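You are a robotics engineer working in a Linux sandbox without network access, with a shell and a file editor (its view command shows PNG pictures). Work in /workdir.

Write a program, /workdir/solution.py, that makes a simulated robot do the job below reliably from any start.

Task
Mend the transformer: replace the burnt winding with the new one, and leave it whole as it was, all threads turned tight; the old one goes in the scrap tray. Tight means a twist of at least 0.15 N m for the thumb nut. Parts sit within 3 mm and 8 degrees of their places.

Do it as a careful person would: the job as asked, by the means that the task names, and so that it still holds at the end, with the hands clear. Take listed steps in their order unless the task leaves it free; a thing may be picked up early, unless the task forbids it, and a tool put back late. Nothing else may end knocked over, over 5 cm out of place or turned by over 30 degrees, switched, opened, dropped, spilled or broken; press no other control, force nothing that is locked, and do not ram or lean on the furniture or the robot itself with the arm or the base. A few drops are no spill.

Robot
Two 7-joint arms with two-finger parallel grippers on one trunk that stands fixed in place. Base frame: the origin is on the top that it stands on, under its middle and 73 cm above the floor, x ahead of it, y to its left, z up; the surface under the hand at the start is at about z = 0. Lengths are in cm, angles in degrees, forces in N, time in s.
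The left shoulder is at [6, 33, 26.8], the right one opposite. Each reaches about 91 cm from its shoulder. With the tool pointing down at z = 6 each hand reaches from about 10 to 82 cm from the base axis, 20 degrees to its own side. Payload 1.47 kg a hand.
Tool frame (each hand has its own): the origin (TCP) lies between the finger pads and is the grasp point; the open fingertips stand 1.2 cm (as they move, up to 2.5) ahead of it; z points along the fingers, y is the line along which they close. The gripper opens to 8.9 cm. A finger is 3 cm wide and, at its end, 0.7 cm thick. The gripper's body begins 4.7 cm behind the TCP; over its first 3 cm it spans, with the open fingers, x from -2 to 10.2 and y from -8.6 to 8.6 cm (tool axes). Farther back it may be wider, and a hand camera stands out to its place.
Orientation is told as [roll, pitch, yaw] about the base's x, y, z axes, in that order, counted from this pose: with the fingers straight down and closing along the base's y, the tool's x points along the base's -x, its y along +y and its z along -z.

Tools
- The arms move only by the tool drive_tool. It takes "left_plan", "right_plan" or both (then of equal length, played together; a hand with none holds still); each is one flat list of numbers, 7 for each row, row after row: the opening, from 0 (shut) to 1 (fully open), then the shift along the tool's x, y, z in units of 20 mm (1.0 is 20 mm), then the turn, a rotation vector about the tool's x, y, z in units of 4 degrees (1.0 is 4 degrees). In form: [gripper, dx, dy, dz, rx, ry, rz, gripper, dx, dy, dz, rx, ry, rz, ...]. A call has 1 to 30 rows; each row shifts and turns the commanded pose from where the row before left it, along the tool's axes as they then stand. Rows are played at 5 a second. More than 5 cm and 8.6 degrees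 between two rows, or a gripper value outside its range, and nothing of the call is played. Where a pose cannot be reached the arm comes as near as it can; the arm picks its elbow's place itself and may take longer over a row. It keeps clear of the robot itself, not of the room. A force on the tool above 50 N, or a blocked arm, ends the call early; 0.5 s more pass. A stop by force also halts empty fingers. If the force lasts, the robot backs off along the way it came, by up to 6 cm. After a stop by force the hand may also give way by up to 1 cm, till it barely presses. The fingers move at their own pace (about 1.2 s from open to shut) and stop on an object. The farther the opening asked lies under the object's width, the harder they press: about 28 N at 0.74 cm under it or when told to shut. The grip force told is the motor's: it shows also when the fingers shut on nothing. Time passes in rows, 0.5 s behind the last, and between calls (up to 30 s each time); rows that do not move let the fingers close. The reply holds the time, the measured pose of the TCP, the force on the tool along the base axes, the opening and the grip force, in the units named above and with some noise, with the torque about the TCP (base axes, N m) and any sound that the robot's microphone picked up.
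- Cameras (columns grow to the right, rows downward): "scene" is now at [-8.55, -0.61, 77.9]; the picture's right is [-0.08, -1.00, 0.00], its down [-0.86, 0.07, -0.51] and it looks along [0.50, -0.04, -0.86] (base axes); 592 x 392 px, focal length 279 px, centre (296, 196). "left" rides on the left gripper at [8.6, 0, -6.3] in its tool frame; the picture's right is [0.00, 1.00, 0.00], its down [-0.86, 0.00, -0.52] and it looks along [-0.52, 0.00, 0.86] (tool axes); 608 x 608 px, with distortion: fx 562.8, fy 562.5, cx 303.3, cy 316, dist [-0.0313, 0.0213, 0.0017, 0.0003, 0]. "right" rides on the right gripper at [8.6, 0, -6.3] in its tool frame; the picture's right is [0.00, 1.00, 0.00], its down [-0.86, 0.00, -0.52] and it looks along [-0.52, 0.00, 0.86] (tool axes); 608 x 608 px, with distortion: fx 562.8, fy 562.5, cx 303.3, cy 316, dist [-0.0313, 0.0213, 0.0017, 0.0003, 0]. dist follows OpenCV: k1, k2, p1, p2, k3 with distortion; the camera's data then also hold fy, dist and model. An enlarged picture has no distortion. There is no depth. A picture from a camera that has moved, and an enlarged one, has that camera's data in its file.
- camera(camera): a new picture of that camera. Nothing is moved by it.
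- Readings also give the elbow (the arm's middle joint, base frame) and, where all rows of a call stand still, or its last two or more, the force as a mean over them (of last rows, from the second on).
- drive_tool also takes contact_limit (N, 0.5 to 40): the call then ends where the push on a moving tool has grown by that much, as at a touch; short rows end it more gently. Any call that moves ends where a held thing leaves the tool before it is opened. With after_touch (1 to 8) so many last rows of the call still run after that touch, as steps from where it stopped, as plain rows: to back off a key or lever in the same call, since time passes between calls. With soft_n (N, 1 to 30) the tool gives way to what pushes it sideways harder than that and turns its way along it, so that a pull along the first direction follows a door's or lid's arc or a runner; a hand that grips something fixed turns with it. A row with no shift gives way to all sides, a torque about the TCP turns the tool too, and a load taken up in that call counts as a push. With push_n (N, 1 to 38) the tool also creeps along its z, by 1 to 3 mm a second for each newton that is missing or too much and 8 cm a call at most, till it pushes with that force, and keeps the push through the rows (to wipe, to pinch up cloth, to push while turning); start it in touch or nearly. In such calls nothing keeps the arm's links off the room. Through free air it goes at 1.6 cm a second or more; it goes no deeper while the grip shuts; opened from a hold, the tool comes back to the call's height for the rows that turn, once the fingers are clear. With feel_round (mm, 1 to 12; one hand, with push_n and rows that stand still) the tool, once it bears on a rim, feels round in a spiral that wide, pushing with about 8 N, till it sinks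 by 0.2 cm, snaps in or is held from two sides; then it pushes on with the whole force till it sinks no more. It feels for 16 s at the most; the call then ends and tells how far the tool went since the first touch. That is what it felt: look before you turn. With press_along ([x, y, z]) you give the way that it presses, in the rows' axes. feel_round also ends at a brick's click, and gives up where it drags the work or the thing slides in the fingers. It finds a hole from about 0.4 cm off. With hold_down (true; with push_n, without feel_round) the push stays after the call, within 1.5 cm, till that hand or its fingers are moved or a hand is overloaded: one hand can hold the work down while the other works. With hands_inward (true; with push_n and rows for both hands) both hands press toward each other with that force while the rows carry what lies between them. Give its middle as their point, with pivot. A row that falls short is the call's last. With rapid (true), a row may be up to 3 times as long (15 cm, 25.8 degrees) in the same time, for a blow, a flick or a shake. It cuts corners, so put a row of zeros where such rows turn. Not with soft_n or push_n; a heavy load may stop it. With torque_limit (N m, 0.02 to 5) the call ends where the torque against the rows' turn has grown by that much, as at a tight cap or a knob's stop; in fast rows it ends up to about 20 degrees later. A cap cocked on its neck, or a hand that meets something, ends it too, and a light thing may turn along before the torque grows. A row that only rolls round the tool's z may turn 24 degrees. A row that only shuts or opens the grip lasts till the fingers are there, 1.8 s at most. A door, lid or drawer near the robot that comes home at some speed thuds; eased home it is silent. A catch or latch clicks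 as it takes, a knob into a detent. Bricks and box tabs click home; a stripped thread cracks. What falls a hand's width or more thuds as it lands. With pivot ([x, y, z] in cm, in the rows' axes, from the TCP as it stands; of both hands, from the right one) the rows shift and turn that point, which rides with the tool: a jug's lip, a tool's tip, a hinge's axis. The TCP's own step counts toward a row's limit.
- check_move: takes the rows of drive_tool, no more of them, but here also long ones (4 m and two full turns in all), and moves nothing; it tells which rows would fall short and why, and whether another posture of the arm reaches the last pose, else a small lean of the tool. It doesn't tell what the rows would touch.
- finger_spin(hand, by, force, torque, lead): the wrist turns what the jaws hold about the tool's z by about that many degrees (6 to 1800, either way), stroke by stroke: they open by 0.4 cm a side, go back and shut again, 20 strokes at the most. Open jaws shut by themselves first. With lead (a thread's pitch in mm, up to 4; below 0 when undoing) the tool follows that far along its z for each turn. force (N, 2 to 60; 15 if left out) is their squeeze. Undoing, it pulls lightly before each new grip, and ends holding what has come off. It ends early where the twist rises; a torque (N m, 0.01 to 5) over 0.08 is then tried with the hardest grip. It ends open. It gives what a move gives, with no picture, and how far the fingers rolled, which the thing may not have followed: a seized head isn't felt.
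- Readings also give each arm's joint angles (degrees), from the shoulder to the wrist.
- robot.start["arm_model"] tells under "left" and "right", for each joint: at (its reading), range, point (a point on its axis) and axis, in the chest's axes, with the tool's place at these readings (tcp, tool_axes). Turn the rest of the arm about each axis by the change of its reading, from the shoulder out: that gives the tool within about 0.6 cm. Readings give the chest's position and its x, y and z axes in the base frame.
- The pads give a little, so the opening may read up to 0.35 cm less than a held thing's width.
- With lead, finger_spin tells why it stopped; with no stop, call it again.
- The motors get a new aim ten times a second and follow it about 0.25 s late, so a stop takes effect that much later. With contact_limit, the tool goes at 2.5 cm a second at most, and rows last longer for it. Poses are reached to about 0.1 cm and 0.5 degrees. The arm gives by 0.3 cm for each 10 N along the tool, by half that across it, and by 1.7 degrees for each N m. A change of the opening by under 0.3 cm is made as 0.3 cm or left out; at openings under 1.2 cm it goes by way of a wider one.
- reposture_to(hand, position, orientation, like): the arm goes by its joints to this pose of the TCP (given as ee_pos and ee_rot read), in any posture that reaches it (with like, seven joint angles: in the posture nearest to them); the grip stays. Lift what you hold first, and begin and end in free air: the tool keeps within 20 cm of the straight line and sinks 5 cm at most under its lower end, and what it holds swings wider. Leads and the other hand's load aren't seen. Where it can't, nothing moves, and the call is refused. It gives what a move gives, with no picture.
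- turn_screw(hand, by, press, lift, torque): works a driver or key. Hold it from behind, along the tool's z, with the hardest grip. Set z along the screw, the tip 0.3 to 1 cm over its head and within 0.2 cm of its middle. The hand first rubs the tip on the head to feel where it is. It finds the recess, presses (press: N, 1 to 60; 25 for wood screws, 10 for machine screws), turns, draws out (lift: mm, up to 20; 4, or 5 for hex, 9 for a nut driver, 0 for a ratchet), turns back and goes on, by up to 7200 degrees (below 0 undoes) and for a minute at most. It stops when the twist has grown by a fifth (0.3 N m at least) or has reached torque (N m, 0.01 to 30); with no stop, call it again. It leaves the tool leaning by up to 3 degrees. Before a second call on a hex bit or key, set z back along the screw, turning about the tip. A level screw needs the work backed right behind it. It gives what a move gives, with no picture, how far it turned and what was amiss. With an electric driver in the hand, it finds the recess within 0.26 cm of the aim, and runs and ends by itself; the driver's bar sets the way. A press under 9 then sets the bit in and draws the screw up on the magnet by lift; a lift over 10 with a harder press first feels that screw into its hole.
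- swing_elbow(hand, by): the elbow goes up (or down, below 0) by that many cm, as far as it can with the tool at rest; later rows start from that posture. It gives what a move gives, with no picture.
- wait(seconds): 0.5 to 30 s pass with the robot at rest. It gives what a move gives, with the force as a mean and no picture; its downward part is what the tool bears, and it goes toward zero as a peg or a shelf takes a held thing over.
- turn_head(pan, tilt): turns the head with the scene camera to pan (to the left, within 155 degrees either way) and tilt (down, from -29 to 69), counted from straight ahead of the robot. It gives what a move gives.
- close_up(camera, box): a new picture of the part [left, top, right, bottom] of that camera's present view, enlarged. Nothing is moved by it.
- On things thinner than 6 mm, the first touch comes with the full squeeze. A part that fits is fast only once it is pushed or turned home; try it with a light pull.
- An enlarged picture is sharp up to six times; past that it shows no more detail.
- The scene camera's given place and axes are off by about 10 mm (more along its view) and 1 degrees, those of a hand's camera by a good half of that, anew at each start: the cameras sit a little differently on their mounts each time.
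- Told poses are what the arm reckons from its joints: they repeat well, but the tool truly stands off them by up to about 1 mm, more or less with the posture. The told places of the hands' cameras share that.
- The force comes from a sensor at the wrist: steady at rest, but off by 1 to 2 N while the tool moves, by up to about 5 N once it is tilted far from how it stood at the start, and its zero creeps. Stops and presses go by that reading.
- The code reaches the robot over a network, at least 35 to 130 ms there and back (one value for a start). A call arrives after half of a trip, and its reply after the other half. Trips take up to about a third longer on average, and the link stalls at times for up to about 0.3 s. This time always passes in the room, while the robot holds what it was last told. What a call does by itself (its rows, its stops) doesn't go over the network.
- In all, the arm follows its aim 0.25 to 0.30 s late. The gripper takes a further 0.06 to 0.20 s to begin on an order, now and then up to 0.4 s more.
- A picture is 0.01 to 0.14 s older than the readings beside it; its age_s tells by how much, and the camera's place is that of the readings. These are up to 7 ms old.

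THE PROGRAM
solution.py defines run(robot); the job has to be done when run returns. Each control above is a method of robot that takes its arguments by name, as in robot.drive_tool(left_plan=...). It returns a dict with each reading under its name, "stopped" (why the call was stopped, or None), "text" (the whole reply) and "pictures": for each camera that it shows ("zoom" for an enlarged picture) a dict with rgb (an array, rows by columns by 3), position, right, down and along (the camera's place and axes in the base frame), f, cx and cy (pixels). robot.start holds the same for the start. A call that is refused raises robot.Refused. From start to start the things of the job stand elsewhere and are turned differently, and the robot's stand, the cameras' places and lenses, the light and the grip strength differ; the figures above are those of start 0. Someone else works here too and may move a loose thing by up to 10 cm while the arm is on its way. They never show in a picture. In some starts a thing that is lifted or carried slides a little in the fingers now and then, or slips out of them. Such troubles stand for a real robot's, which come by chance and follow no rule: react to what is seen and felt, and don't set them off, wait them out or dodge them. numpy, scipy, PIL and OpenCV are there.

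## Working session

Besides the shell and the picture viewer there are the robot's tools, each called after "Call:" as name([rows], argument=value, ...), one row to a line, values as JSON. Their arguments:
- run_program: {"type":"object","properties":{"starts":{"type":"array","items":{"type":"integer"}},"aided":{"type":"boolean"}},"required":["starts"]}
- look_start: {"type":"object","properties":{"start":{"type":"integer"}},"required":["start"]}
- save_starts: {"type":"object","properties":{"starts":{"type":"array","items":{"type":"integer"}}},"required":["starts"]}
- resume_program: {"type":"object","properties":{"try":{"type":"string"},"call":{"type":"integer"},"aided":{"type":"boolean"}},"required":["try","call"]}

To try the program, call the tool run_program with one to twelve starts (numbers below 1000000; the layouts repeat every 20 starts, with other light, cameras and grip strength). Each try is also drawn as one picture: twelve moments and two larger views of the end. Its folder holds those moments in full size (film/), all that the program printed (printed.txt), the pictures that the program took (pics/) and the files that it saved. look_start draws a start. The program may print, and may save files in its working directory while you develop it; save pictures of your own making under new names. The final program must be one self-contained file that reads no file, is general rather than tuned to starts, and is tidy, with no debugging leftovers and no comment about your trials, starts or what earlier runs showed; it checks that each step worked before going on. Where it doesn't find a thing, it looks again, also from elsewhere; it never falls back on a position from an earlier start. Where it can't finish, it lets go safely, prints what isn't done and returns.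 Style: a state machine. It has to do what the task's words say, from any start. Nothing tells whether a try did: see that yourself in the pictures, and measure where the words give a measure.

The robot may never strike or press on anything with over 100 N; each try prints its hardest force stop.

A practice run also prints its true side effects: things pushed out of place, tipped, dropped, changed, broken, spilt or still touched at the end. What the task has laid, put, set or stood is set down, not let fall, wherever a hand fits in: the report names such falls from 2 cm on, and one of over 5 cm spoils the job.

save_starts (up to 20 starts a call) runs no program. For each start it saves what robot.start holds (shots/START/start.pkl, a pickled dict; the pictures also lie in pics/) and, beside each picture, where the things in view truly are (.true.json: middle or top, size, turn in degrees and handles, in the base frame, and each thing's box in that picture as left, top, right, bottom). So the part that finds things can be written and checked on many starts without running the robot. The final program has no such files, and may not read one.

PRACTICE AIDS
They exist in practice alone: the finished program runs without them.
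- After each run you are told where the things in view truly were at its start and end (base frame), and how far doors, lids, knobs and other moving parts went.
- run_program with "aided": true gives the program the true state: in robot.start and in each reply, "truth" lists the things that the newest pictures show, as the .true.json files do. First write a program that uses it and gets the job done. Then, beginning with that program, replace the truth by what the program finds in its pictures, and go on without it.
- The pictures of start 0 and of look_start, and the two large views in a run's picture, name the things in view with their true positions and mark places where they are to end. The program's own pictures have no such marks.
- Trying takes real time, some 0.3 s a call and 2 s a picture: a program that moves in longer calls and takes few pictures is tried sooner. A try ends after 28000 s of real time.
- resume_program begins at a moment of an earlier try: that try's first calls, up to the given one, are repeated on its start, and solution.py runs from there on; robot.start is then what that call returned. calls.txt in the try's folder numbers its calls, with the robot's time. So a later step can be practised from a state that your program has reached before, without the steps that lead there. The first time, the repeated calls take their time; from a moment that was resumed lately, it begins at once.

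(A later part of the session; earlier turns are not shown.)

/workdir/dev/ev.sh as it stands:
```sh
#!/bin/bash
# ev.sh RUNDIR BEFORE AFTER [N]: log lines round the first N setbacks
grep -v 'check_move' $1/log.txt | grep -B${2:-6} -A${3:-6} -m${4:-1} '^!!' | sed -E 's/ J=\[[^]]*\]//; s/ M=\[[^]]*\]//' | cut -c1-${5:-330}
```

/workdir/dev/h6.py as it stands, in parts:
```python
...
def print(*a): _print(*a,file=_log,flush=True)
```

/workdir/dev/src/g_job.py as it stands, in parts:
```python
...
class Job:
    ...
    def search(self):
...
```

```bash
cd /workdir; echo ---115; awk '/== insert first thumb nut/{p=1} p' runs/040_start115/log.txt | grep -v check_move | sed -E 's/ J=\[[^]]*\]//; s/ M=\[([^,]*),([^,]*),([^]]*)\]/ Mz=\3/' | cut -c1-215 | head -130
```

```text
---115
== insert first thumb nut call=357 real=351
   # span (-135, 135)
   # best 0.1s [25.88,-2.93,12.98] [0.14,0.18,-0.24] w 2.55 play 1.3 cost 6 wrist -124 room 1.63
378 D {right: 18} t=584.9 p=[25.91,-2.92,14.75] r=[-0.2,0.1,0.2] F=[-0.2,0.6,-1.0] Mz=0.03 w=2.59 g=27.4 
379 camera v046_insert
   # confirm True [0.82] transformer mid=[25.81,3.02,5.35] yaw=-90.0 lean=0.4 TRUE [25.8, 3.0, 5.3] yaw=-90.0 tilt=0 err=[0.01,0.02,0.05]
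   # grip True [0.92, 0.55] in_hand [-0.08,0.05,2.81] tilt [0.72,0.15] first thumb nut mid=[25.98,-2.88,12.64] yaw=90.2 lean=0.7 TRUE [25.9, -2.9, 12.6] yaw=-61.0 tilt=1 err=[0.08,0.02,0.04]
380 D {right: 2} t=586.5 p=[25.72,-3.07,14.86] r=[0.2,0.4,0.2] F=[-0.1,0.4,-0.7] Mz=0.02 w=2.59 g=27.9 
381 D {right: 8, contact_limit: 5} t=588.6 p=[25.74,-3.0,13.05] r=[0.2,0.4,0.2] F=[-0.3,0.3,-0.1] Mz=0.02 w=2.59 g=28.4 stopped in row 7 (right hand): the force on the tool changed by as much as was asked; the comma
   # touch first thumb nut above -0.04
382 D {right: 3} t=589.9 p=[25.74,-3.0,13.05] r=[0.2,0.4,0.2] F=[-0.8,-0.6,2.1] Mz=0.02 w=2.59 g=28.0 
383 D {right: 30} t=596.7 p=[25.8,-3.0,12.95] r=[0.2,0.6,132.9] F=[-2.3,-1.0,0.9] Mz=0.04 w=2.59 g=27.6 
384 D {right: 4} t=598.2 p=[25.8,-3.0,12.94] r=[0.3,0.7,101.6] F=[-3.5,-2.5,1.5] Mz=0.04 w=2.59 g=28.2 
385 D {right: 3} t=599.4 p=[25.8,-3.0,12.94] r=[0.2,0.7,101.7] F=[-2.6,-0.6,-5.0] Mz=0.0 w=2.59 g=28.3 
386 D {right: 1} t=601.5 p=[25.8,-3.0,12.94] r=[0.2,0.6,101.7] F=[-0.3,0.8,-0.3] Mz=0.04 w=3.89 g=0.0 
387 D {right: 2} t=602.7 p=[25.81,-2.98,14.55] r=[-0.1,0.5,101.7] F=[-0.3,0.6,-0.3] Mz=0.03 w=3.89 g=0.1 
== screw_down first thumb nut call=387 real=372
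   # span (-135, 135)
   # best 0.1s [25.78,-2.98,12.99] [11.61,-0.00,0.00] w 2.55 play 1.3 cost 0 wrist -135 room 1.62
408 D {right: 30} t=612.8 p=[25.85,-2.95,16.51] r=[0.2,0.1,-69.2] F=[-0.2,0.4,-0.2] Mz=0.02 w=3.89 g=0.1 
409 D {right: 16} t=616.7 p=[25.82,-2.98,14.97] r=[-0.1,0.1,11.8] F=[-0.2,0.6,-0.1] Mz=0.02 w=3.89 g=0.1 
410 camera v047_screw_down
   # confirm True [0.8] transformer mid=[25.80,3.02,5.34] yaw=-90.0 lean=0.3 TRUE [25.8, 3.0, 5.3] yaw=-90.0 tilt=0 err=[-0.00,0.02,0.04]
   # seated [0.8, 0.84] first thumb nut mid=[25.80,-2.96,10.88] yaw=-90.0 lean=0.2 TRUE [25.8, -3.0, 10.8] yaw=41.0 tilt=0 err=[0.00,0.04,0.08]
411 D {right: 2} t=618.2 p=[25.82,-2.99,14.98] r=[-0.1,0.1,11.8] F=[-0.1,0.5,-0.2] Mz=0.02 w=3.89 g=0.0 
412 D {right: 5, contact_limit: 6} t=619.9 p=[25.88,-2.96,13.0] r=[-0.1,0.1,11.3] F=[-0.4,0.5,-0.4] Mz=0.02 w=3.89 g=0.0 
413 D {right: 1} t=621.3 p=[25.88,-2.99,13.0] r=[-0.1,0.1,11.3] F=[-0.3,-0.5,0.0] Mz=0.02 w=2.59 g=27.8 
414 D {right: 12, torque_limit: 0.06} t=625.6 p=[25.77,-2.92,12.93] r=[-0.1,-0.2,101.3] F=[-1.7,3.0,-0.1] Mz=0.04 w=2.59 g=27.6 
415 D {right: 1} t=626.8 p=[25.81,-3.0,13.05] r=[-0.1,-0.2,101.3] F=[-0.2,0.7,-0.3] Mz=0.02 w=3.89 g=0.0 
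416 D {right: 12} t=630.0 p=[25.84,-3.01,13.03] r=[0.1,-0.1,11.8] F=[-0.2,0.8,-0.3] Mz=0.03 w=3.89 g=0.1 
417 D {right: 2} t=631.0 p=[25.77,-2.94,12.9] r=[0.1,-0.1,11.6] F=[-0.4,0.6,-0.3] Mz=0.02 w=3.89 g=0.1 
418 D {right: 1} t=632.5 p=[25.78,-2.99,12.9] r=[0.0,-0.1,11.6] F=[0.1,-1.7,0.2] Mz=0.01 w=2.59 g=28.1 
419 D {right: 12, torque_limit: 0.06} t=638.4 p=[25.76,-2.99,12.83] r=[-0.1,-0.2,101.2] F=[0.4,2.1,-0.4] Mz=-0.01 w=2.59 g=27.9 
420 D {right: 1} t=640.4 p=[25.77,-2.99,12.9] r=[0.0,-0.2,101.2] F=[-0.2,0.5,-0.2] Mz=0.03 w=3.89 g=0.2 
421 D {right: 12} t=643.4 p=[25.81,-3.03,12.91] r=[0.1,-0.1,11.8] F=[-0.5,0.5,-0.5] Mz=0.01 w=3.89 g=0.0 
422 D {right: 2} t=644.5 p=[25.81,-3.03,12.9] r=[0.1,-0.1,11.5] F=[-0.4,0.5,-0.5] Mz=0.02 w=3.89 g=0.1 
423 D {right: 1} t=645.9 p=[25.8,-2.98,12.81] r=[0.1,-0.1,11.4] F=[-0.7,1.0,-0.4] Mz=0.02 w=2.59 g=28.2 
424 D {right: 12, torque_limit: 0.06} t=650.3 p=[25.77,-2.99,12.73] r=[0.1,-0.1,101.5] F=[0.0,1.2,-0.4] Mz=0.01 w=2.59 g=27.8 
425 D {right: 1} t=651.6 p=[25.78,-3.0,12.83] r=[0.1,-0.1,101.4] F=[-0.4,0.5,-0.4] Mz=0.02 w=3.89 g=0.1 
426 D {right: 12} t=654.6 p=[25.76,-2.97,12.83] r=[0.2,0.0,11.5] F=[-0.4,0.7,-0.1] Mz=0.02 w=3.89 g=0.1 
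427 D {right: 2} t=655.6 p=[25.77,-2.96,12.72] r=[0.2,0.0,11.2] F=[-0.1,0.4,-0.1] Mz=0.02 w=3.89 g=0.0 
428 D {right: 1} t=657.1 p=[25.79,-3.0,12.84] r=[-0.1,0.5,11.2] F=[0.4,-1.0,0.6] Mz=0.02 w=2.59 g=28.1 
429 D {right: 12, torque_limit: 0.06} t=661.0 p=[25.77,-3.02,12.76] r=[0.1,-0.1,101.2] F=[-0.5,0.8,-0.3] Mz=0.02 w=2.59 g=28.2 
430 D {right: 1} t=662.2 p=[25.77,-3.02,12.75] r=[0.1,-0.1,101.2] F=[-0.2,0.7,-0.3] Mz=0.02 w=3.89 g=0.0 
431 D {right: 12} t=665.2 p=[25.82,-2.94,12.79] r=[-0.1,0.0,12.0] F=[-0.3,0.3,-0.1] Mz=0.02 w=3.89 g=0.2 
432 D {right: 2} t=666.3 p=[25.78,-2.97,12.67] r=[-0.1,0.0,11.3] F=[-0.6,0.5,-0.2] Mz=0.03 w=3.89 g=0.0 
433 D {right: 1} t=667.7 p=[25.78,-2.98,12.68] r=[-0.1,0.0,11.3] F=[-0.5,-0.2,0.2] Mz=0.02 w=2.59 g=27.9 
434 D {right: 12, torque_limit: 0.06} t=673.1 p=[25.76,-2.99,12.57] r=[0.0,0.1,101.4] F=[0.5,1.9,-0.3] Mz=0.01 w=2.59 g=28.1 
435 D {right: 1} t=675.2 p=[25.76,-3.0,12.66] r=[0.0,0.1,101.4] F=[-0.6,0.4,-0.1] Mz=0.02 w=3.89 g=0.0 
436 D {right: 12} t=678.2 p=[25.8,-3.05,12.66] r=[0.0,-0.1,11.8] F=[-0.5,1.0,0.1] Mz=0.02 w=3.89 g=0.0 
437 D {right: 2} t=679.3 p=[25.78,-3.06,12.65] r=[-0.1,0.0,11.5] F=[-0.4,1.0,0.1] Mz=0.02 w=3.89 g=0.1 
438 D {right: 1} t=680.7 p=[25.72,-3.02,12.67] r=[-0.1,0.0,11.5] F=[-0.1,0.2,0.1] Mz=0.02 w=2.59 g=28.3 
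439 D {right: 12, torque_limit: 0.06} t=685.4 p=[25.79,-3.05,12.61] r=[0.1,-0.1,101.5] F=[-1.3,0.4,0.4] Mz=0.01 w=2.59 g=28.2 
440 D {right: 1} t=686.6 p=[25.8,-3.05,12.69] r=[0.1,-0.1,101.5] F=[-0.4,0.6,-0.3] Mz=0.03 w=3.89 g=0.1 
441 D {right: 12} t=689.7 p=[25.76,-3.01,12.67] r=[-0.1,0.1,11.9] F=[-0.5,0.8,-0.1] Mz=0.03 w=3.89 g=0.1 
442 D {right: 2} t=690.8 p=[25.77,-3.02,12.55] r=[-0.1,0.1,11.5] F=[-0.3,0.8,-0.4] Mz=0.02 w=3.89 g=0.1 
443 D {right: 1} t=692.2 p=[25.77,-3.0,12.56] r=[-0.1,0.1,11.3] F=[-0.7,1.0,-0.3] Mz=0.02 w=2.59 g=27.8 
444 D {right: 12, torque_limit: 0.06} t=696.8 p=[25.78,-3.03,12.48] r=[0.0,-0.2,101.0] F=[0.3,1.8,-0.3] Mz=0.04 w=2.59 g=27.5 
445 D {right: 1} t=698.1 p=[25.79,-3.04,12.58] r=[0.0,-0.2,101.1] F=[-0.3,0.4,-0.1] Mz=0.02 w=3.89 g=0.1 
446 D {right: 12} t=701.1 p=[25.77,-2.95,12.55] r=[-0.1,0.1,11.6] F=[-0.5,0.6,-0.3] Mz=0.02 w=3.89 g=0.1 
447 D {right: 2} t=702.1 p=[25.84,-3.04,12.46] r=[-0.2,0.1,11.3] F=[-0.4,0.6,-0.2] Mz=0.03 w=3.89 g=0.1 
448 D {right: 1} t=703.6 p=[25.84,-3.01,12.47] r=[-0.1,0.1,11.3] F=[-0.9,2.0,-0.4] Mz=0.02 w=2.59 g=27.7 
449 D {right: 12, torque_limit: 0.06} t=704.6 p=[25.82,-3.02,12.46] r=[-0.1,0.0,-3.5] F=[-0.5,1.6,-0.2] Mz=0.04 w=2.56 g=28.2 stopped in row 3 (right hand): the torque grew by the amount asked; the commanded pose is
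450 D {right: 1} t=705.9 p=[25.82,-3.02,12.45] r=[-0.1,0.0,-3.7] F=[-0.3,0.3,-0.1] Mz=0.02 w=3.89 g=0.1 
451 D {right: 1} t=706.7 p=[25.82,-3.02,12.46] r=[-0.1,0.0,11.5] F=[-0.5,0.6,-0.4] Mz=0.01 w=3.89 g=0.0 
452 D {right: 2} t=707.8 p=[25.82,-3.01,12.46] r=[-0.1,0.0,11.2] F=[-0.4,0.7,-0.2] Mz=0.02 w=3.89 g=0.0 
453 finger_spin {hand: right, by: 60, force: 45, torque: 0.3, lead: 1.0} t=724.9 p=[25.75,-3.01,12.42] r=[-0.1,0.0,-9.6] F=[-0.2,0.7,-0.3] Mz=0.03 w=3.83 g=0.0 fingers rolled: 60.0 | strokes: 2
454 D {right: 1} t=725.7 p=[25.75,-3.01,12.42] r=[-0.1,0.0,-9.6] F=[-0.3,0.6,-0.4] Mz=0.03 w=3.83 g=0.1 
455 D {right: 1} t=726.6 p=[25.74,-3.0,12.43] r=[-0.1,0.0,11.6] F=[-0.1,1.0,-0.1] Mz=0.02 w=3.83 g=0.1 
456 D {right: 2} t=727.6 p=[25.74,-3.0,12.42] r=[-0.1,0.0,11.6] F=[-0.3,1.0,-0.2] Mz=0.03 w=3.83 g=0.0 
457 D {right: 1} t=729.0 p=[25.76,-3.01,12.5] r=[-0.1,0.0,11.6] F=[-0.3,-0.6,0.6] Mz=0.0 w=2.56 g=27.7 
458 D {right: 12, torque_limit: 0.06} t=729.9 p=[25.76,-3.01,12.5] r=[-0.1,0.0,11.2] F=[0.1,0.8,-0.4] Mz=0.03 w=2.56 g=27.9 stopped in row 2 (right hand): the torque grew by the amount asked; the commanded pose is n
459 D {right: 1} t=731.1 p=[25.76,-3.01,12.49] r=[-0.2,0.0,11.2] F=[-0.5,0.8,-0.4] Mz=0.03 w=3.89 g=0.0 
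460 D {right: 1} t=732.0 p=[25.76,-3.01,12.49] r=[-0.2,0.0,11.7] F=[-0.2,0.6,-0.3] Mz=0.03 w=3.89 g=0.0 
461 D {right: 2} t=733.0 p=[25.76,-3.01,12.49] r=[-0.2,0.0,11.7] F=[-0.4,0.7,-0.4] Mz=0.02 w=3.89 g=0.1 
462 finger_spin {hand: right, by: 60, force: 45, torque: 0.3, lead: 1.0} t=747.3 p=[25.77,-3.01,12.47] r=[-0.1,0.1,-17.7] F=[-0.5,1.0,0.0] Mz=0.03 w=3.83 g=0.1 fingers rolled: 21.0 | strokes: 2 | stopped: the twist 
463 D {right: 1} t=748.2 p=[25.77,-3.01,12.47] r=[-0.1,0.1,-17.7] F=[-0.4,0.9,0.1] Mz=0.03 w=3.83 g=0.1 
464 D {right: 2} t=749.2 p=[25.76,-3.01,12.47] r=[0.0,0.0,11.8] F=[-0.2,0.8,-0.3] Mz=0.03 w=3.83 g=0.1 
465 D {right: 2} t=750.3 p=[25.77,-3.0,12.48] r=[0.0,0.0,11.6] F=[-0.2,0.8,-0.2] Mz=0.02 w=3.83 g=0.1 
466 finger_spin {hand: right, by: 60, force: 45, torque: 0.3, lead: 1.0} t=758.3 p=[25.76,-2.98,12.46] r=[-0.2,0.0,-48.4] F=[-0.1,0.8,0.0] Mz=0.03 w=3.83 g=0.1 fingers rolled: 60.0 | strokes: 1
467 D {right: 1} t=759.1 p=[25.76,-2.98,12.46] r=[-0.2,0.0,-48.4] F=[-0.2,0.8,0.0] Mz=0.03 w=3.83 g=0.2 
468 D {right: 3} t=760.4 p=[25.74,-2.96,12.48] r=[-0.1,0.0,11.6] F=[-0.1,0.9,-0.5] Mz=0.03 w=3.83 g=0.1 
469 D {right: 2} t=761.5 p=[25.79,-3.06,12.47] r=[-0.1,0.0,11.5] F=[-0.3,0.6,-0.2] Mz=0.03 w=3.83 g=0.2 
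470 D {right: 1} t=762.9 p=[25.78,-3.02,12.48] r=[0.0,0.0,11.6] F=[-0.8,1.6,0.4] Mz=0.06 w=2.56 g=27.9 
471 D {right: 12, torque_limit: 0.06} t=763.8 p=[25.81,-3.02,12.47] r=[0.0,0.0,10.3] F=[0.7,1.3,-0.2] Mz=0.0 w=2.56 g=27.9 stopped in row 2 (right hand): the torque grew by the amount asked; the commanded pose is no
472 D {right: 1} t=765.0 p=[25.8,-3.02,12.46] r=[0.0,0.0,10.3] F=[-0.4,0.6,-0.2] Mz=0.03 w=3.83 g=0.1 
473 D {right: 1} t=765.9 p=[25.81,-3.01,12.47] r=[0.0,0.0,11.6] F=[-0.5,0.7,-0.2] Mz=0.02 w=3.83 g=0.1 
474 D {right: 2} t=766.9 p=[25.81,-3.01,12.47] r=[0.0,0.0,11.6] F=[-0.4,0.6,-0.2] Mz=0.03 w=3.83 g=0.1 
475 finger_spin {hand: right, by: 60, force: 45, torque: 0.3, lead: 1.0} t=774.9 p=[25.77,-3.02,12.43] r=[-0.1,0.0,-48.1] F=[-0.6,0.9,-0.3] Mz=0.03 w=3.83 g=0.1 fingers rolled: 60.0 | strokes: 1
476 D {right: 1} t=775.7 p=[25.77,-3.02,12.43] r=[-0.1,0.0,-48.1] F=[-0.6,0.8,-0.2] Mz=0.03 w=3.83 g=0.0 
477 D {right: 3} t=777.0 p=[25.77,-3.02,12.45] r=[-0.1,0.0,11.5] F=[-0.6,0.5,-0.1] Mz=0.03 w=3.83 g=0.1 
478 D {right: 2} t=778.0 p=[25.77,-3.01,12.46] r=[-0.1,0.0,11.2] F=[-0.5,0.5,0.0] Mz=0.03 w=3.83 g=0.0 
479 D {right: 1} t=779.3 p=[25.77,-3.02,12.46] r=[-0.1,0.0,11.2] F=[-0.8,0.1,0.6] Mz=0.07 w=2.56 g=27.7 
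480 D {right: 12, torque_limit: 0.06} t=780.2 p=[25.79,-3.02,12.46] r=[-0.1,0.0,11.0] F=[0.0,0.3,-0.1] Mz=0.03 w=2.56 g=28.5 stopped in row 2 (right hand): the torque grew by the amount asked; the commanded pose is 
481 D {right: 1} t=781.4 p=[25.78,-3.02,12.45] r=[-0.1,0.0,11.0] F=[-0.4,0.3,-0.1] Mz=0.03 w=3.83 g=0.0 
482 D {right: 1} t=782.2 p=[25.79,-3.02,12.45] r=[-0.1,0.0,11.5] F=[-0.3,0.3,-0.2] Mz=0.02 w=3.83 g=0.1 
483 D {right: 2} t=783.3 p=[25.78,-3.02,12.45] r=[-0.1,0.0,11.5] F=[-0.3,0.3,-0.2] Mz=0.03 w=3.83 g=0.1 
484 finger_spin {hand: right, by: 60, force: 45, torque: 0.3, lead: 1.0} t=796.2 p=[25.8,-3.01,12.43] r=[-0.1,-0.1,9.7] F=[-0.3,0.8,0.1] Mz=0.03 w=3.83 g=0.1 fingers rolled: 1.0 | strokes: 2 | stopped: the twist at 
485 D {right: 1} t=797.0 p=[25.8,-3.01,12.43] r=[-0.1,-0.1,9.7] F=[-0.4,0.9,0.0] Mz=0.02 w=3.83 g=0.0 
486 D {right: 1} t=797.9 p=[25.8,-3.01,12.43] r=[-0.1,-0.1,11.5] F=[-0.5,1.0,0.0] Mz=0.03 w=3.83 g=0.0 
487 D {right: 2} t=798.9 p=[25.8,-3.01,12.43] r=[-0.1,-0.1,11.5] F=[-0.6,1.0,-0.1] Mz=0.02 w=3.83 g=0.1 
488 finger_spin {hand: right, by: 60, force: 45, torque: 0.3, lead: 1.0} t=806.6 p=[25.77,-3.02,12.47] r=[-0.2,-0.1,-48.3] F=[-0.4,0.3,-0.2] Mz=0.03 w=3.83 g=0.0 fingers rolled: 60.0 | strokes: 1
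489 D {right: 1} t=807.4 p=[25.77,-3.02,12.47] r=[-0.2,-0.1,-48.3] F=[-0.4,0.3,-0.3] Mz=0.03 w=3.83 g=0.1 
490 D {right: 3} t=808.7 p=[25.76,-3.01,12.49] r=[-0.1,0.0,11.9] F=[-0.5,0.9,0.1] Mz=0.03 w=3.83 g=0.0 
491 D {right: 2} t=809.7 p=[25.79,-2.99,12.5] r=[-0.1,0.0,11.6] F=[-0.6,0.8,0.1] Mz=0.02 w=3.83 g=0.0 
492 D {right: 1} t=811.2 p=[25.79,-3.01,12.51] r=[-0.1,0.0,11.6] F=[-0.2,0.6,0.0] Mz=0.09 w=2.52 g=27.8 
493 D {right: 12, torque_limit: 0.06} t=812.0 p=[25.8,-3.01,12.5] r=[-0.1,0.0,11.4] F=[-0.2,0.3,0.2] Mz=0.03 w=2.52 g=27.6 stopped in row 1 (right hand): the torque grew by the amount asked; the commanded pose is no
494 D {right: 1} t=813.2 p=[25.8,-3.01,12.5] r=[-0.1,0.0,11.4] F=[-0.2,0.8,-0.1] Mz=0.03 w=3.83 g=0.0 
495 D {right: 1} t=814.1 p=[25.8,-3.01,12.5] r=[-0.1,0.0,11.4] F=[-0.2,0.9,0.0] Mz=0.03 w=3.83 g=0.1 
496 D {right: 2} t=815.1 p=[25.8,-3.01,12.5] r=[-0.1,0.0,11.9] F=[-0.6,0.8,0.0] Mz=0.03 w=3.83 g=0.1 
497 finger_spin {hand: right, by: 60, force: 45, torque: 0.3, lead: 1.0} t=832.2 p=[25.78,-2.96,12.43] r=[-0.2,0.0,-48.8] F=[-0.5,0.5,-0.1] Mz=0.03 w=3.83 g=0.2 fingers rolled: 60.0 | strokes: 3
498 D {right: 1} t=833.0 p=[25.78,-2.96,12.43] r=[-0.2,0.0,-48.8] F=[-0.4,0.5,0.1] Mz=0.03 w=3.83 g=0.1 
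499 D {right: 3} t=834.3 p=[25.78,-2.96,12.45] r=[-0.1,-0.1,11.9] F=[-0.4,0.7,-0.1] Mz=0.03 w=3.83 g=0.0 
500 D {right: 2} t=835.3 p=[25.79,-2.95,12.46] r=[-0.1,-0.1,11.7] F=[-0.5,0.7,0.0] Mz=0.03 w=3.83 g=0.0 
501 D {right: 1} t=836.8 p=[25.8,-2.98,12.46] r=[-0.1,-0.1,11.7] F=[0.3,1.7,-0.2] Mz=0.02 w=2.52 g=28.0 
502 D {right: 12, torque_limit: 0.06} t=837.6 p=[25.8,-2.98,12.46] r=[-0.2,-0.1,11.5] F=[-0.5,1.0,-0.1] Mz=-0.08 w=2.52 g=27.5 stopped in row 1 (right hand): the torque grew by the amount asked; the commanded pose i
503 D {right: 1} t=838.8 p=[25.8,-2.98,12.46] r=[-0.2,-0.1,11.5] F=[-0.8,0.8,-0.2] Mz=0.03 w=3.83 g=0.0 
504 D {right: 1} t=839.7 p=[25.8,-2.98,12.46] r=[-0.2,-0.1,11.5] F=[-0.8,0.9,-0.2] Mz=0.03 w=3.83 g=0.0 
505 D {right: 2} t=840.7 p=[25.8,-2.98,12.46] r=[-0.2,-0.1,11.5] F=[-0.8,0.9,-0.1] Mz=0.03 w=3.83 g=0.1 
506 finger_spin {hand: right, by: 60, force: 45, torque: 0.3, lead: 1.0} t=853.3 p=[25.81,-2.98,12.44] r=[-0.1,-0.1,9.1] F=[-0.4,0.6,0.1] Mz=0.04 w=3.83 g=0.2 fingers rolled: 1.0 | strokes: 2 | stopped: the twist at
507 D {right: 1} t=854.2 p=[25.81,-2.98,12.44] r=[-0.1,-0.1,9.1] F=[-0.5,0.8,0.1] Mz=0.02 w=3.83 g=0.0 
508 D {right: 1} t=855.0 p=[25.81,-2.98,12.44] r=[-0.1,-0.1,11.6] F=[-0.5,0.6,-0.3] Mz=0.03 w=3.83 g=0.1 
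509 D {right: 2} t=856.1 p=[25.81,-2.98,12.44] r=[-0.1,-0.1,11.6] F=[-0.6,0.6,-0.2] Mz=0.03 w=3.83 g=0.0 
510 finger_spin {hand: right, by: 60, force: 45, torque: 0.3, lead: 1.0} t=864.1 p=[25.76,-2.94,12.41] r=[-0.1,-0.1,-48.1] F=[-1.0,0.6,-0.1] Mz=0.03 w=3.83 g=0.0 fingers rolled: 60.0 | strokes: 1
511 D {right: 1} t=865.0 p=[25.76,-2.94,12.41] r=[-0.1,-0.1,-48.1] F=[-1.0,0.6,-0.1] Mz=0.03 w=3.83 g=0.0 
512 D {right: 3} t=866.3 p=[25.77,-2.94,12.43] r=[0.0,-0.1,11.5] F=[-0.5,0.7,-0.5] Mz=0.04 w=3.83 g=0.0 
513 D {right: 2} t=867.3 p=[25.78,-3.04,12.53] r=[0.0,-0.1,11.3] F=[-0.2,0.7,-0.2] Mz=0.03 w=3.83 g=0.0 
514 D {right: 1} t=868.8 p=[25.74,-3.02,12.54] r=[0.0,-0.1,11.3] F=[-1.2,2.9,0.0] Mz=0.04 w=2.52 g=28.0 
515 D {right: 12, torque_limit: 0.06} t=869.6 p=[25.78,-3.01,12.53] r=[0.1,-0.1,11.2] F=[0.2,1.1,-0.2] Mz=0.11 w=2.52 g=27.6 stopped in row 2 (right hand): the torque grew by the amount asked; the commanded pose is 
516 D {right: 1} t=870.8 p=[25.77,-3.01,12.53] r=[0.0,-0.1,11.2] F=[-0.4,0.6,-0.5] Mz=0.03 w=3.83 g=0.1 
```

```bash
cd /workdir; grep -h 'finger_spin\|^== screw\|^!!' runs/040_start115/log.txt | sed -E 's/ J=\[[^]]*\]//; s/ M=\[[^]]*\]//; s/ F=\[[^]]*\]//; s/\{hand: right, //; s/ p=.*g=[-0-9.]*//' | cut -c1-260; echo; for d in runs/029_start* runs/037_start* runs/03[89]_* runs/040_start*; do echo -n "$d: "; grep -h 'finger_spin.*by: 60\|^== screw' $d/log.txt | python3 -c "
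import sys,re
o=''
for l in sys.stdin:
    if l.startswith('=='): o+=' |'
    else:
        m=re.search(r'rolled: ([-0-9.]+) \| strokes: (\d+)',l); o+=' %d/%s%s'%(float(m[1]),m[2],'T' if 'torque asked' in l else 'S' if 'stopped' in l else '')
print(o)"; done
```

```text
83 finger_spin by: -45, force: 45, torque: 0.8, lead: -1.0} t=122.3 fingers rolled: -45.0 | strokes: 1
165 finger_spin by: -45, force: 45, torque: 0.8, lead: -1.0} t=246.4 fingers rolled: -45.0 | strokes: 1
== screw_down first thumb nut call=387 real=372
453 finger_spin by: 60, force: 45, torque: 0.3, lead: 1.0} t=724.9 fingers rolled: 60.0 | strokes: 2
462 finger_spin by: 60, force: 45, torque: 0.3, lead: 1.0} t=747.3 fingers rolled: 21.0 | strokes: 2 | stopped: the twist at the wrist rose to the torque asked for
466 finger_spin by: 60, force: 45, torque: 0.3, lead: 1.0} t=758.3 fingers rolled: 60.0 | strokes: 1
475 finger_spin by: 60, force: 45, torque: 0.3, lead: 1.0} t=774.9 fingers rolled: 60.0 | strokes: 1
484 finger_spin by: 60, force: 45, torque: 0.3, lead: 1.0} t=796.2 fingers rolled: 1.0 | strokes: 2 | stopped: the twist at the wrist rose to the torque asked for
488 finger_spin by: 60, force: 45, torque: 0.3, lead: 1.0} t=806.6 fingers rolled: 60.0 | strokes: 1
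497 finger_spin by: 60, force: 45, torque: 0.3, lead: 1.0} t=832.2 fingers rolled: 60.0 | strokes: 3
506 finger_spin by: 60, force: 45, torque: 0.3, lead: 1.0} t=853.3 fingers rolled: 1.0 | strokes: 2 | stopped: the twist at the wrist rose to the torque asked for
510 finger_spin by: 60, force: 45, torque: 0.3, lead: 1.0} t=864.1 fingers rolled: 60.0 | strokes: 1
519 finger_spin by: 60, force: 45, torque: 0.3, lead: 1.0} t=889.7 fingers rolled: 60.0 | strokes: 3
528 finger_spin by: 60, force: 45, torque: 0.3, lead: 1.0} t=915.7 fingers rolled: 60.0 | strokes: 3
537 finger_spin by: 60, force: 45, torque: 0.3, lead: 1.0} t=939.3 fingers rolled: 28.0 | strokes: 2 | stopped: the twist at the wrist rose to the torque asked for
541 finger_spin by: 60, force: 45, torque: 0.3, lead: 1.0} t=959.9 fingers rolled: 60.0 | strokes: 3
!! setback the first thumb nut does not get tight
== screw_down first thumb nut call=545 real=594
575 finger_spin by: 60, force: 45, torque: 0.3, lead: 1.0} t=994.4 fingers rolled: 60.0 | strokes: 2
584 finger_spin by: 60, force: 45, torque: 0.3, lead: 1.0} t=1016.7 fingers rolled: 21.0 | strokes: 2 | stopped: the twist at the wrist rose to the torque asked for
588 finger_spin by: 60, force: 45, torque: 0.3, lead: 1.0} t=1035.6 fingers rolled: 60.0 | strokes: 2
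597 finger_spin by: 60, force: 45, torque: 0.3, lead: 1.0} t=1060.4 fingers rolled: 47.0 | strokes: 2 | stopped: the twist at the wrist rose to the torque asked for
601 finger_spin by: 60, force: 45, torque: 0.3, lead: 1.0} t=1077.7 fingers rolled: 20.0 | strokes: 2 | stopped: the twist at the wrist rose to the torque asked for
== screw_down second thumb nut call=641 real=674
697 finger_spin by: 60, force: 45, torque: 0.3, lead: 1.0} t=1212.8 fingers rolled: 60.0 | strokes: 1
711 finger_spin by: 60, force: 45, torque: 0.3, lead: 1.0} t=1247.4 fingers rolled: 20.0 | strokes: 2 | stopped: the twist at the wrist rose to the torque asked for
715 finger_spin by: 60, force: 45, torque: 0.3, lead: 1.0} t=1265.1 fingers rolled: 35.0 | strokes: 2 | stopped: the twist at the wrist rose to the torque asked for

runs/029_start46:  | 19/2T | 46/2T
runs/029_start48:  | 60/2 1/2T | 30/2T
runs/029_start49:  | 60/2 1/2T | 60/1 17/2T
runs/029_start50:  | 47/2T | 48/2T
runs/029_start51:  | 46/2T | 10/2T
runs/029_start52:  | 11/2T | 27/2T
runs/029_start55:  | 46/2T | 51/2T
runs/029_start57:  | 20/2T | 60/2 60/3 60/3 10/2T
runs/037_start80: 
runs/037_start83:  | 21/2T 60/3 60/3 60/3 60/3 1/2T 1/2T | 20/2T 22/2T
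runs/037_start86:  | 26/2T 1/2T | 11/2T 60/1 22/2T 21/2T
runs/037_start87:  | 11/2T 60/1 60/1 60/1 60/1 60/1 60/3 60/3 1/2T 60/3 31/2T 1/2T | 42/2T 1/2T
runs/037_start94:  | 60/1 48/2T 17/2T | 21/2T 1/2T
runs/037_start96: 
runs/037_start98:  | 21/2T 60/3 1/2T 1/2T | 60/1 47/2T 1/2T
runs/037_start99: 
runs/038_start99:  | 20/2T 60/3 60/1 1/2T 1/2T | 47/2T 10/2T
runs/039_start80:  | 60/1 60/1 60/1 60/1 10/2T 60/1 60/2 11/2T 17/2T | 60/1 31/2T 10/2T
runs/040_start100:  | 46/2T 60/2 20/2T 46/2T | 45/2T 1/2T
runs/040_start107:  | 60/1 10/2T 21/2T | 60/1 20/2T 20/2T
runs/040_start113:  | 20/2T 35/2T | 31/2T 60/2 10/2T 60/3 1/2T 60/1 1/2T 60/1 10/2T 10/2T
runs/040_start114:  | 60/2 1/2T 1/2T | 60/1 21/2T 60/3 1/2T 2/2T
runs/040_start115:  | 60/2 21/2T 60/1 60/1 1/2T 60/1 60/3 1/2T 60/1 60/3 60/3 28/2T 60/3 | 60/2 21/2T 60/2 47/2T 20/2T | 60/1 20/2T 35/2T
runs/040_start116:  | 27/2T 60/3 60/1 36/2T 1/2T | 47/2T 60/1 60/1 21/2T 21/2T
runs/040_start117:  | 47/2T 17/2T | 47/2T 1/2T
runs/040_start119:  | 60/1 60/2 1/2T 35/2T | 10/2T 60/1 60/2 21/2T 60/1 60/1 60/1 60/1 60/3 1/2T 1/2T
```

```bash
cd /workdir; sed -n '322,350p' runs/040_start113/log.txt | sed -E 's/ J=\[[^]]*\]//' | cut -c1-330; echo; dev/ev.sh runs/040_start114 8 12 1 300; echo; grep -n -m1 -B24 '^!!' runs/040_start107/log.txt | cut -c1-250
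```

```text
== pick burnt winding call=266 real=291
267 check_move {right: 16}  every row is in reach
   # best 0.1s [25.80,-9.28,6.54] [-120.12,-0.00,0.00] w 5.20 play 1.3 cost 0 wrist -10 room 0.96
268 D {right: 14} t=426.8 p=[25.85,-9.23,15.05] r=[-0.3,-0.2,-119.9] F=[0.1,0.0,-0.5] M=[-0.01,0.03,0.0] w=6.47 g=0.1 
269 camera v028_pick
   # confirm True [0.83] transformer mid=[25.84,-7.09,5.28] yaw=-90.1 lean=0.1 TRUE [25.8, -7.0, 5.3] yaw=-90.0 tilt=0 err=[0.04,-0.09,-0.02]
   # seated [0.83, 0.88] burnt winding mid=[25.84,-9.30,5.13] yaw=-90.1 lean=0.2 TRUE [25.8, -9.2, 5.1] yaw=-90.0 tilt=0 err=[0.04,-0.10,0.03]
270 D {right: 2} t=428.2 p=[25.92,-9.3,15.13] r=[-0.2,0.2,-120.3] F=[0.1,0.2,-0.5] M=[-0.04,0.02,0.0] w=6.47 g=0.1 
271 D {right: 18, contact_limit: 6} t=432.5 p=[25.93,-9.26,6.47] r=[0.0,0.0,-120.1] F=[0.0,0.0,-0.3] M=[-0.01,0.0,0.0] w=6.47 g=0.1 
272 D {right: 1} t=434.4 p=[25.85,-9.25,6.5] r=[0.3,-0.1,-120.1] F=[-0.7,0.8,0.1] M=[-0.01,0.05,-0.01] w=5.12 g=26.5 
273 D {right: 6, contact_limit: 7} t=436.2 p=[25.86,-9.23,8.56] r=[0.4,-0.1,-120.1] F=[0.3,0.2,-0.5] M=[-0.04,0.04,0.0] w=5.12 g=0.0 
274 wait {seconds: 1.5} t=438.4 p=[25.87,-9.22,8.57] r=[0.4,-0.1,-120.1] F=[0.2,0.6,-0.5] M=[-0.05,0.05,0.0] w=2.03 g=27.9 
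!! setback the burnt winding has turned in the fingers
== recover burnt winding call=274 real=298
275 D {right: 2} t=439.4 p=[25.86,-9.26,8.72] r=[0.4,-0.1,-120.1] F=[0.1,0.3,-1.2] M=[-0.05,0.02,0.0] w=2.03 g=28.3 
276 D {right: 7, contact_limit: 7} t=441.4 p=[25.89,-9.23,11.31] r=[0.4,-0.1,-120.1] F=[0.2,0.2,-1.1] M=[-0.03,0.04,0.0] w=2.03 g=27.9 
277 D {right: 4} t=442.8 p=[25.86,-9.23,15.13] r=[0.4,-0.1,-120.1] F=[0.0,0.1,-1.1] M=[-0.02,0.0,0.0] w=2.03 g=28.0 
== set_down burnt winding call=277 real=300
278 check_move {right: 19}  every row is in reach
   # best 0.8s [24.56,-31.33,3.65] [170.74,-6.13,-0.17] w 2.03 play 1.3 cost 48 wrist 14 room 1.65
279 D {right: 17} t=447.8 p=[24.66,-31.34,15.21] r=[-0.1,-6.1,171.1] F=[0.2,0.2,-1.1] M=[-0.03,0.04,0.01] w=1.95 g=28.4 
280 camera v029_set_down
   # grip False [0.19, 0.26] in_hand [-0.01,0.00,3.13] tilt [0.18,-0.05] burnt winding mid=[24.51,-31.31,13.79] yaw=-98.9 lean=6.3 TRUE [25.1, -31.4, 11.5] yaw=-143.0 tilt=22 err=[-0.59,0.09,2.29]
   # confirm True [0.61] scrap tray mid=[21.40,-30.76,1.36] yaw=80.7 lean=0.8 TRUE [21.4, -30.7, 1.3] yaw=-99.0 tilt=0 err=[-0.00,-0.06,0.06]
281 D {right: 2} t=449.5 p=[24.59,-31.29,15.26] r=[-0.3,-6.5,170.6] F=[-0.1,0.3,-1.1] M=[-0.05,0.01,0.01] w=1.95 g=27.9 
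282 D {right: 28, contact_limit: 3} t=454.3 p=[24.5,-31.27,6.04] r=[-0.1,-6.2,170.6] F=[-0.4,0.0,0.4] M=[-0.01,0.04,0.0] w=1.95 g=28.1 stopped in row 21 (right hand): the force on the tool changed by as much as was asked; the commanded pose now lies on the row's line, as far along as the tool got
   # touch burnt winding above 2.39
283 D {right: 1} t=455.7 p=[24.52,-31.27,6.06] r=[-0.1,-6.1,170.6] F=[0.3,0.2,0.4] M=[-0.02,0.02,0.01] w=3.33 g=0.1 
284 D {right: 2} t=456.8 p=[24.47,-31.24,7.15] r=[-0.1,-6.1,170.6] F=[0.1,0.2,-0.3] M=[-0.03,0.03,0.0] w=3.33 g=0.0 

351 D {right: 10, contact_limit: 5} t=540.6 p=[20.67,18.08,9.76] r=[0.1,-1.1,-91.0] F=[0.6,-1.2,0.6] w=1.8 g=26.1 stopped in row 9 (right hand): the force on the tool changed by as much as was asked; the commanded pose now lies on the row's line, as far along as the tool got
   # touch upper core above 0.15
352 D {right: 1} t=541.6 p=[20.67,18.08,9.76] r=[0.0,-1.1,-91.0] F=[0.2,-0.4,-0.2] w=3.12 g=0.1 
353 D {right: 5} t=543.2 p=[20.72,18.0,14.5] r=[0.1,-1.1,-91.0] F=[0.0,-0.4,-0.3] w=3.12 g=0.0 
354 camera v041_insert
   # confirm True [0.79] transformer mid=[20.89,18.00,5.27] yaw=-90.1 lean=0.2 TRUE [20.8, 18.0, 5.3] yaw=-90.0 tilt=0 err=[0.09,0.00,-0.03]
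   # seated [0.79, 0.82] upper core mid=[20.83,17.98,6.76] yaw=-91.0 lean=0.5 TRUE [20.7, 18.0, 6.8] yaw=-91.0 tilt=0 err=[0.13,-0.02,-0.04]
== pick clamp bar call=354 real=353
!! setback no way to the place for the clamp bar
== recover clamp bar call=354 real=353
355 D {right: 2} t=544.6 p=[20.75,18.07,15.01] r=[0.1,-1.1,-91.0] F=[0.2,-0.2,-0.3] w=3.12 g=0.0 
356 D {right: 6} t=546.6 p=[20.79,17.98,37.02] r=[-0.2,-1.0,-90.9] F=[-0.2,-0.8,-0.3] w=3.12 g=0.0 
357 D {right: 6} t=548.3 p=[14.4,-4.28,36.91] r=[-0.2,-0.7,-90.9] F=[0.3,-0.1,0.0] w=3.12 g=0.0 
358 reposture_to {hand: right, position: [26.0, -16.0, 36.0], orientation: [0.0, 12.000000000000004, -90.0], like: [40.36453657309736, 0.0, 0.0, 95.0, 0.0, 90.0, -49.635463426902675]} t=549.8 p=[26.03,-16.06,35.98] r=[0.0,12.2,-90.1] F=[-0.2,-0.5,-0.2] w=3.12 g=0.1 
== search clamp bar call=358 real=356
360 D {right: 19} t=555.1 p=[28.02,-2.7,34.37] r=[-0.1,8.1,-4.8] F=[0.2,-0.7,0.0] w=8.89 g=0.1 
361 camera v042_search
363 D {right: 19} t=559.8 p=[30.66,-0.03,34.39] r=[-0.2,7.9,-84.8] F=[-0.2,-0.5,-0.2] w=8.89 g=0.0 
364 camera v043_search
366 D {right: 21} t=564.8 p=[33.96,-2.66,34.46] r=[0.2,8.2,-174.7] F=[-0.2,-0.6,-0.3] w=8.89 g=0.1 
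367 camera v044_search

60-50 check_move {right: 19}  every row is in reach
61-51 D {right: 19} t=99.3 p=[-5.51,-9.43,34.4] r=[-0.4,7.9,-23.5] F=[0.4,-0.1,0.0] M=[0.02,0.08,0.0] w=8.88 g=0.1 J=[96,-48,9,137,13,86,-55] 
62-52 camera v015_search
63-53 check_move {right: 21}  right hand would fall short: row 6, 7, 8, 9, 10, 11, 12, 13, 14, 15, 16, 17 (row 6: the arm would meet the robot's body; short by 0.2 cm and 3.0 degrees; another posture of the arm reaches the last pose)
64-54 check_move {right: 30}  right hand would fall short: row 6, 7, 8, 9, 10, 11, 12, 13, 14, 15, 16, 17, 18, 19, 20, 21, 22, 23, 24, 25, 26 (row 6: the arm would meet the robot's body; short by 0.1 cm and 4.0 degrees; another posture of the arm rea
65-   # confirm True [0.81] transformer mid=[15.85,-7.04,5.29] yaw=-90.0 lean=0.1 TRUE [15.8, -7.0, 5.3] yaw=-90.0 tilt=0 err=[0.05,-0.04,-0.01]
66-   # candidates new winding 0.6s [0.9, 0.9, 0.41, 0.4] ['new winding mid=[-0.72,-15.04,1.70] yaw=-84.8 lean=0.0 TRUE [-0.7, -15.0, 1.7] yaw=103.0 tilt=0 err=[-0.02,-0.04,0.00]']
67-== unscrew second thumb nut call=54 real=101
68-55 check_move {right: 15}  every row is in reach
69-56 check_move {right: 15}  right hand would fall short: row 4, 5, 6, 7, 8, 9, 10 (row 4: the arm would meet the robot's body; short by 0.6 cm and 0.0 degrees; another posture of the arm reaches the last pose)
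70-57 check_move {right: 15}  right hand would fall short: row 4, 5, 6, 7, 8, 9, 10 (row 4: the arm would meet the robot's body; short by 1.4 cm and 2.0 degrees; another posture of the arm reaches the last pose)
71-58 check_move {right: 15}  right hand would fall short: row 4, 5, 6, 7, 8, 9, 10 (row 4: the arm would meet the robot's body; short by 2.2 cm and 4.0 degrees; another posture of the arm reaches the last pose)
72-59 check_move {right: 16}  right hand would fall short: row 4, 5, 6, 7, 8, 9, 10, 11, 12 (row 4: the arm would meet the robot's body; short by 1.2 cm and 3.0 degrees; another posture of the arm reaches the last pose)
73-60 check_move {right: 18}  right hand would fall short: row 4, 5, 6, 7, 8, 9, 10, 11, 12, 13, 14 (row 4: the arm would meet the robot's body; short by 0.8 cm and 2.0 degrees; another posture of the arm reaches the last pose)
74-61 check_move {right: 20}  right hand would fall short: row 5, 6, 7, 8, 9, 10, 11, 12, 13, 14, 15, 16 (row 5: the arm would meet the robot's body; short by 2.0 cm and 6.0 degrees; another posture of the arm reaches the last pose)
75-62 check_move {right: 22}  right hand would fall short: row 5, 6, 7, 8, 9, 10, 11, 12, 13, 14, 15, 16, 17, 18 (row 5: the arm would meet the robot's body; short by 1.6 cm and 6.0 degrees; another posture of the arm reaches the last pose)
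76-63 check_move {right: 25}  right hand would fall short: row 5, 6, 7, 8, 9, 10, 11, 12, 13, 14, 15, 16, 17, 18, 19, 20, 21 (row 5: the arm would meet the robot's body; short by 1.1 cm and 5.0 degrees; another posture of the arm reaches the last pos
77-64 check_move {right: 27}  right hand would fall short: row 5, 6, 7, 8, 9, 10, 11, 12, 13, 14, 15, 16, 17, 18, 19, 20, 21, 22 (row 5: the arm would meet the robot's body; short by 1.2 cm and 6.0 degrees; another posture of the arm reaches the last
78-65 check_move {right: 29}  right hand would fall short: row 5, 6, 7, 8, 9, 10, 11, 12, 13, 14, 15, 16, 17, 18, 19, 20, 21, 22, 23, 24, 25 (row 5: the arm would meet the robot's body; short by 0.7 cm and 4.0 degrees; another posture of the arm reac
79-66 check_move {right: 30}  right hand would fall short: row 5, 6, 7, 8, 9, 10, 11, 12, 13, 14, 15, 16, 17, 18, 19, 20, 21, 22, 23, 24, 25, 26, 27, 28, 29, 30 (row 5: the arm would meet the robot's body; short by 0.9 cm and 5.0 degrees; another pos
80-67 check_move {right: 30}  right hand would fall short: row 5, 6, 7, 8, 9, 10, 11, 12, 13, 14, 15, 16, 17, 18, 19, 20, 21, 22, 23, 24, 25, 26, 27, 28, 29, 30 (row 5: the arm would meet the robot's body; short by 1.2 cm and 8.0 degrees; another pos
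81-68 check_move {right: 30}  right hand would fall short: row 4, 5, 6, 7, 8, 9, 10, 11, 12, 13, 14, 15, 16, 17, 18, 19, 20, 21, 22, 23, 24, 25, 26, 27, 28, 29, 30 (row 4: the arm would meet the robot's body; short by 0.4 cm and 3.0 degrees; another 
82-69 check_move {right: 30}  right hand would fall short: row 4, 5, 6, 7, 8, 9, 10, 11, 12, 13, 14, 15, 16, 17, 18, 19, 20, 21, 22, 23, 24, 25, 26, 27, 28, 29, 30 (row 4: the arm would meet the robot's body; short by 0.5 cm and 4.0 degrees; another 
83-70 check_move {right: 30}  right hand would fall short: row 4, 5, 6, 7, 8, 9, 10, 11, 12, 13, 14, 15, 16, 17, 18, 19, 20, 21, 22, 23, 24 (row 4: the arm would meet the robot's body; short by 0.6 cm and 5.0 degrees; another posture of the arm reach
84:!! setback no room to turn the second thumb nut
```

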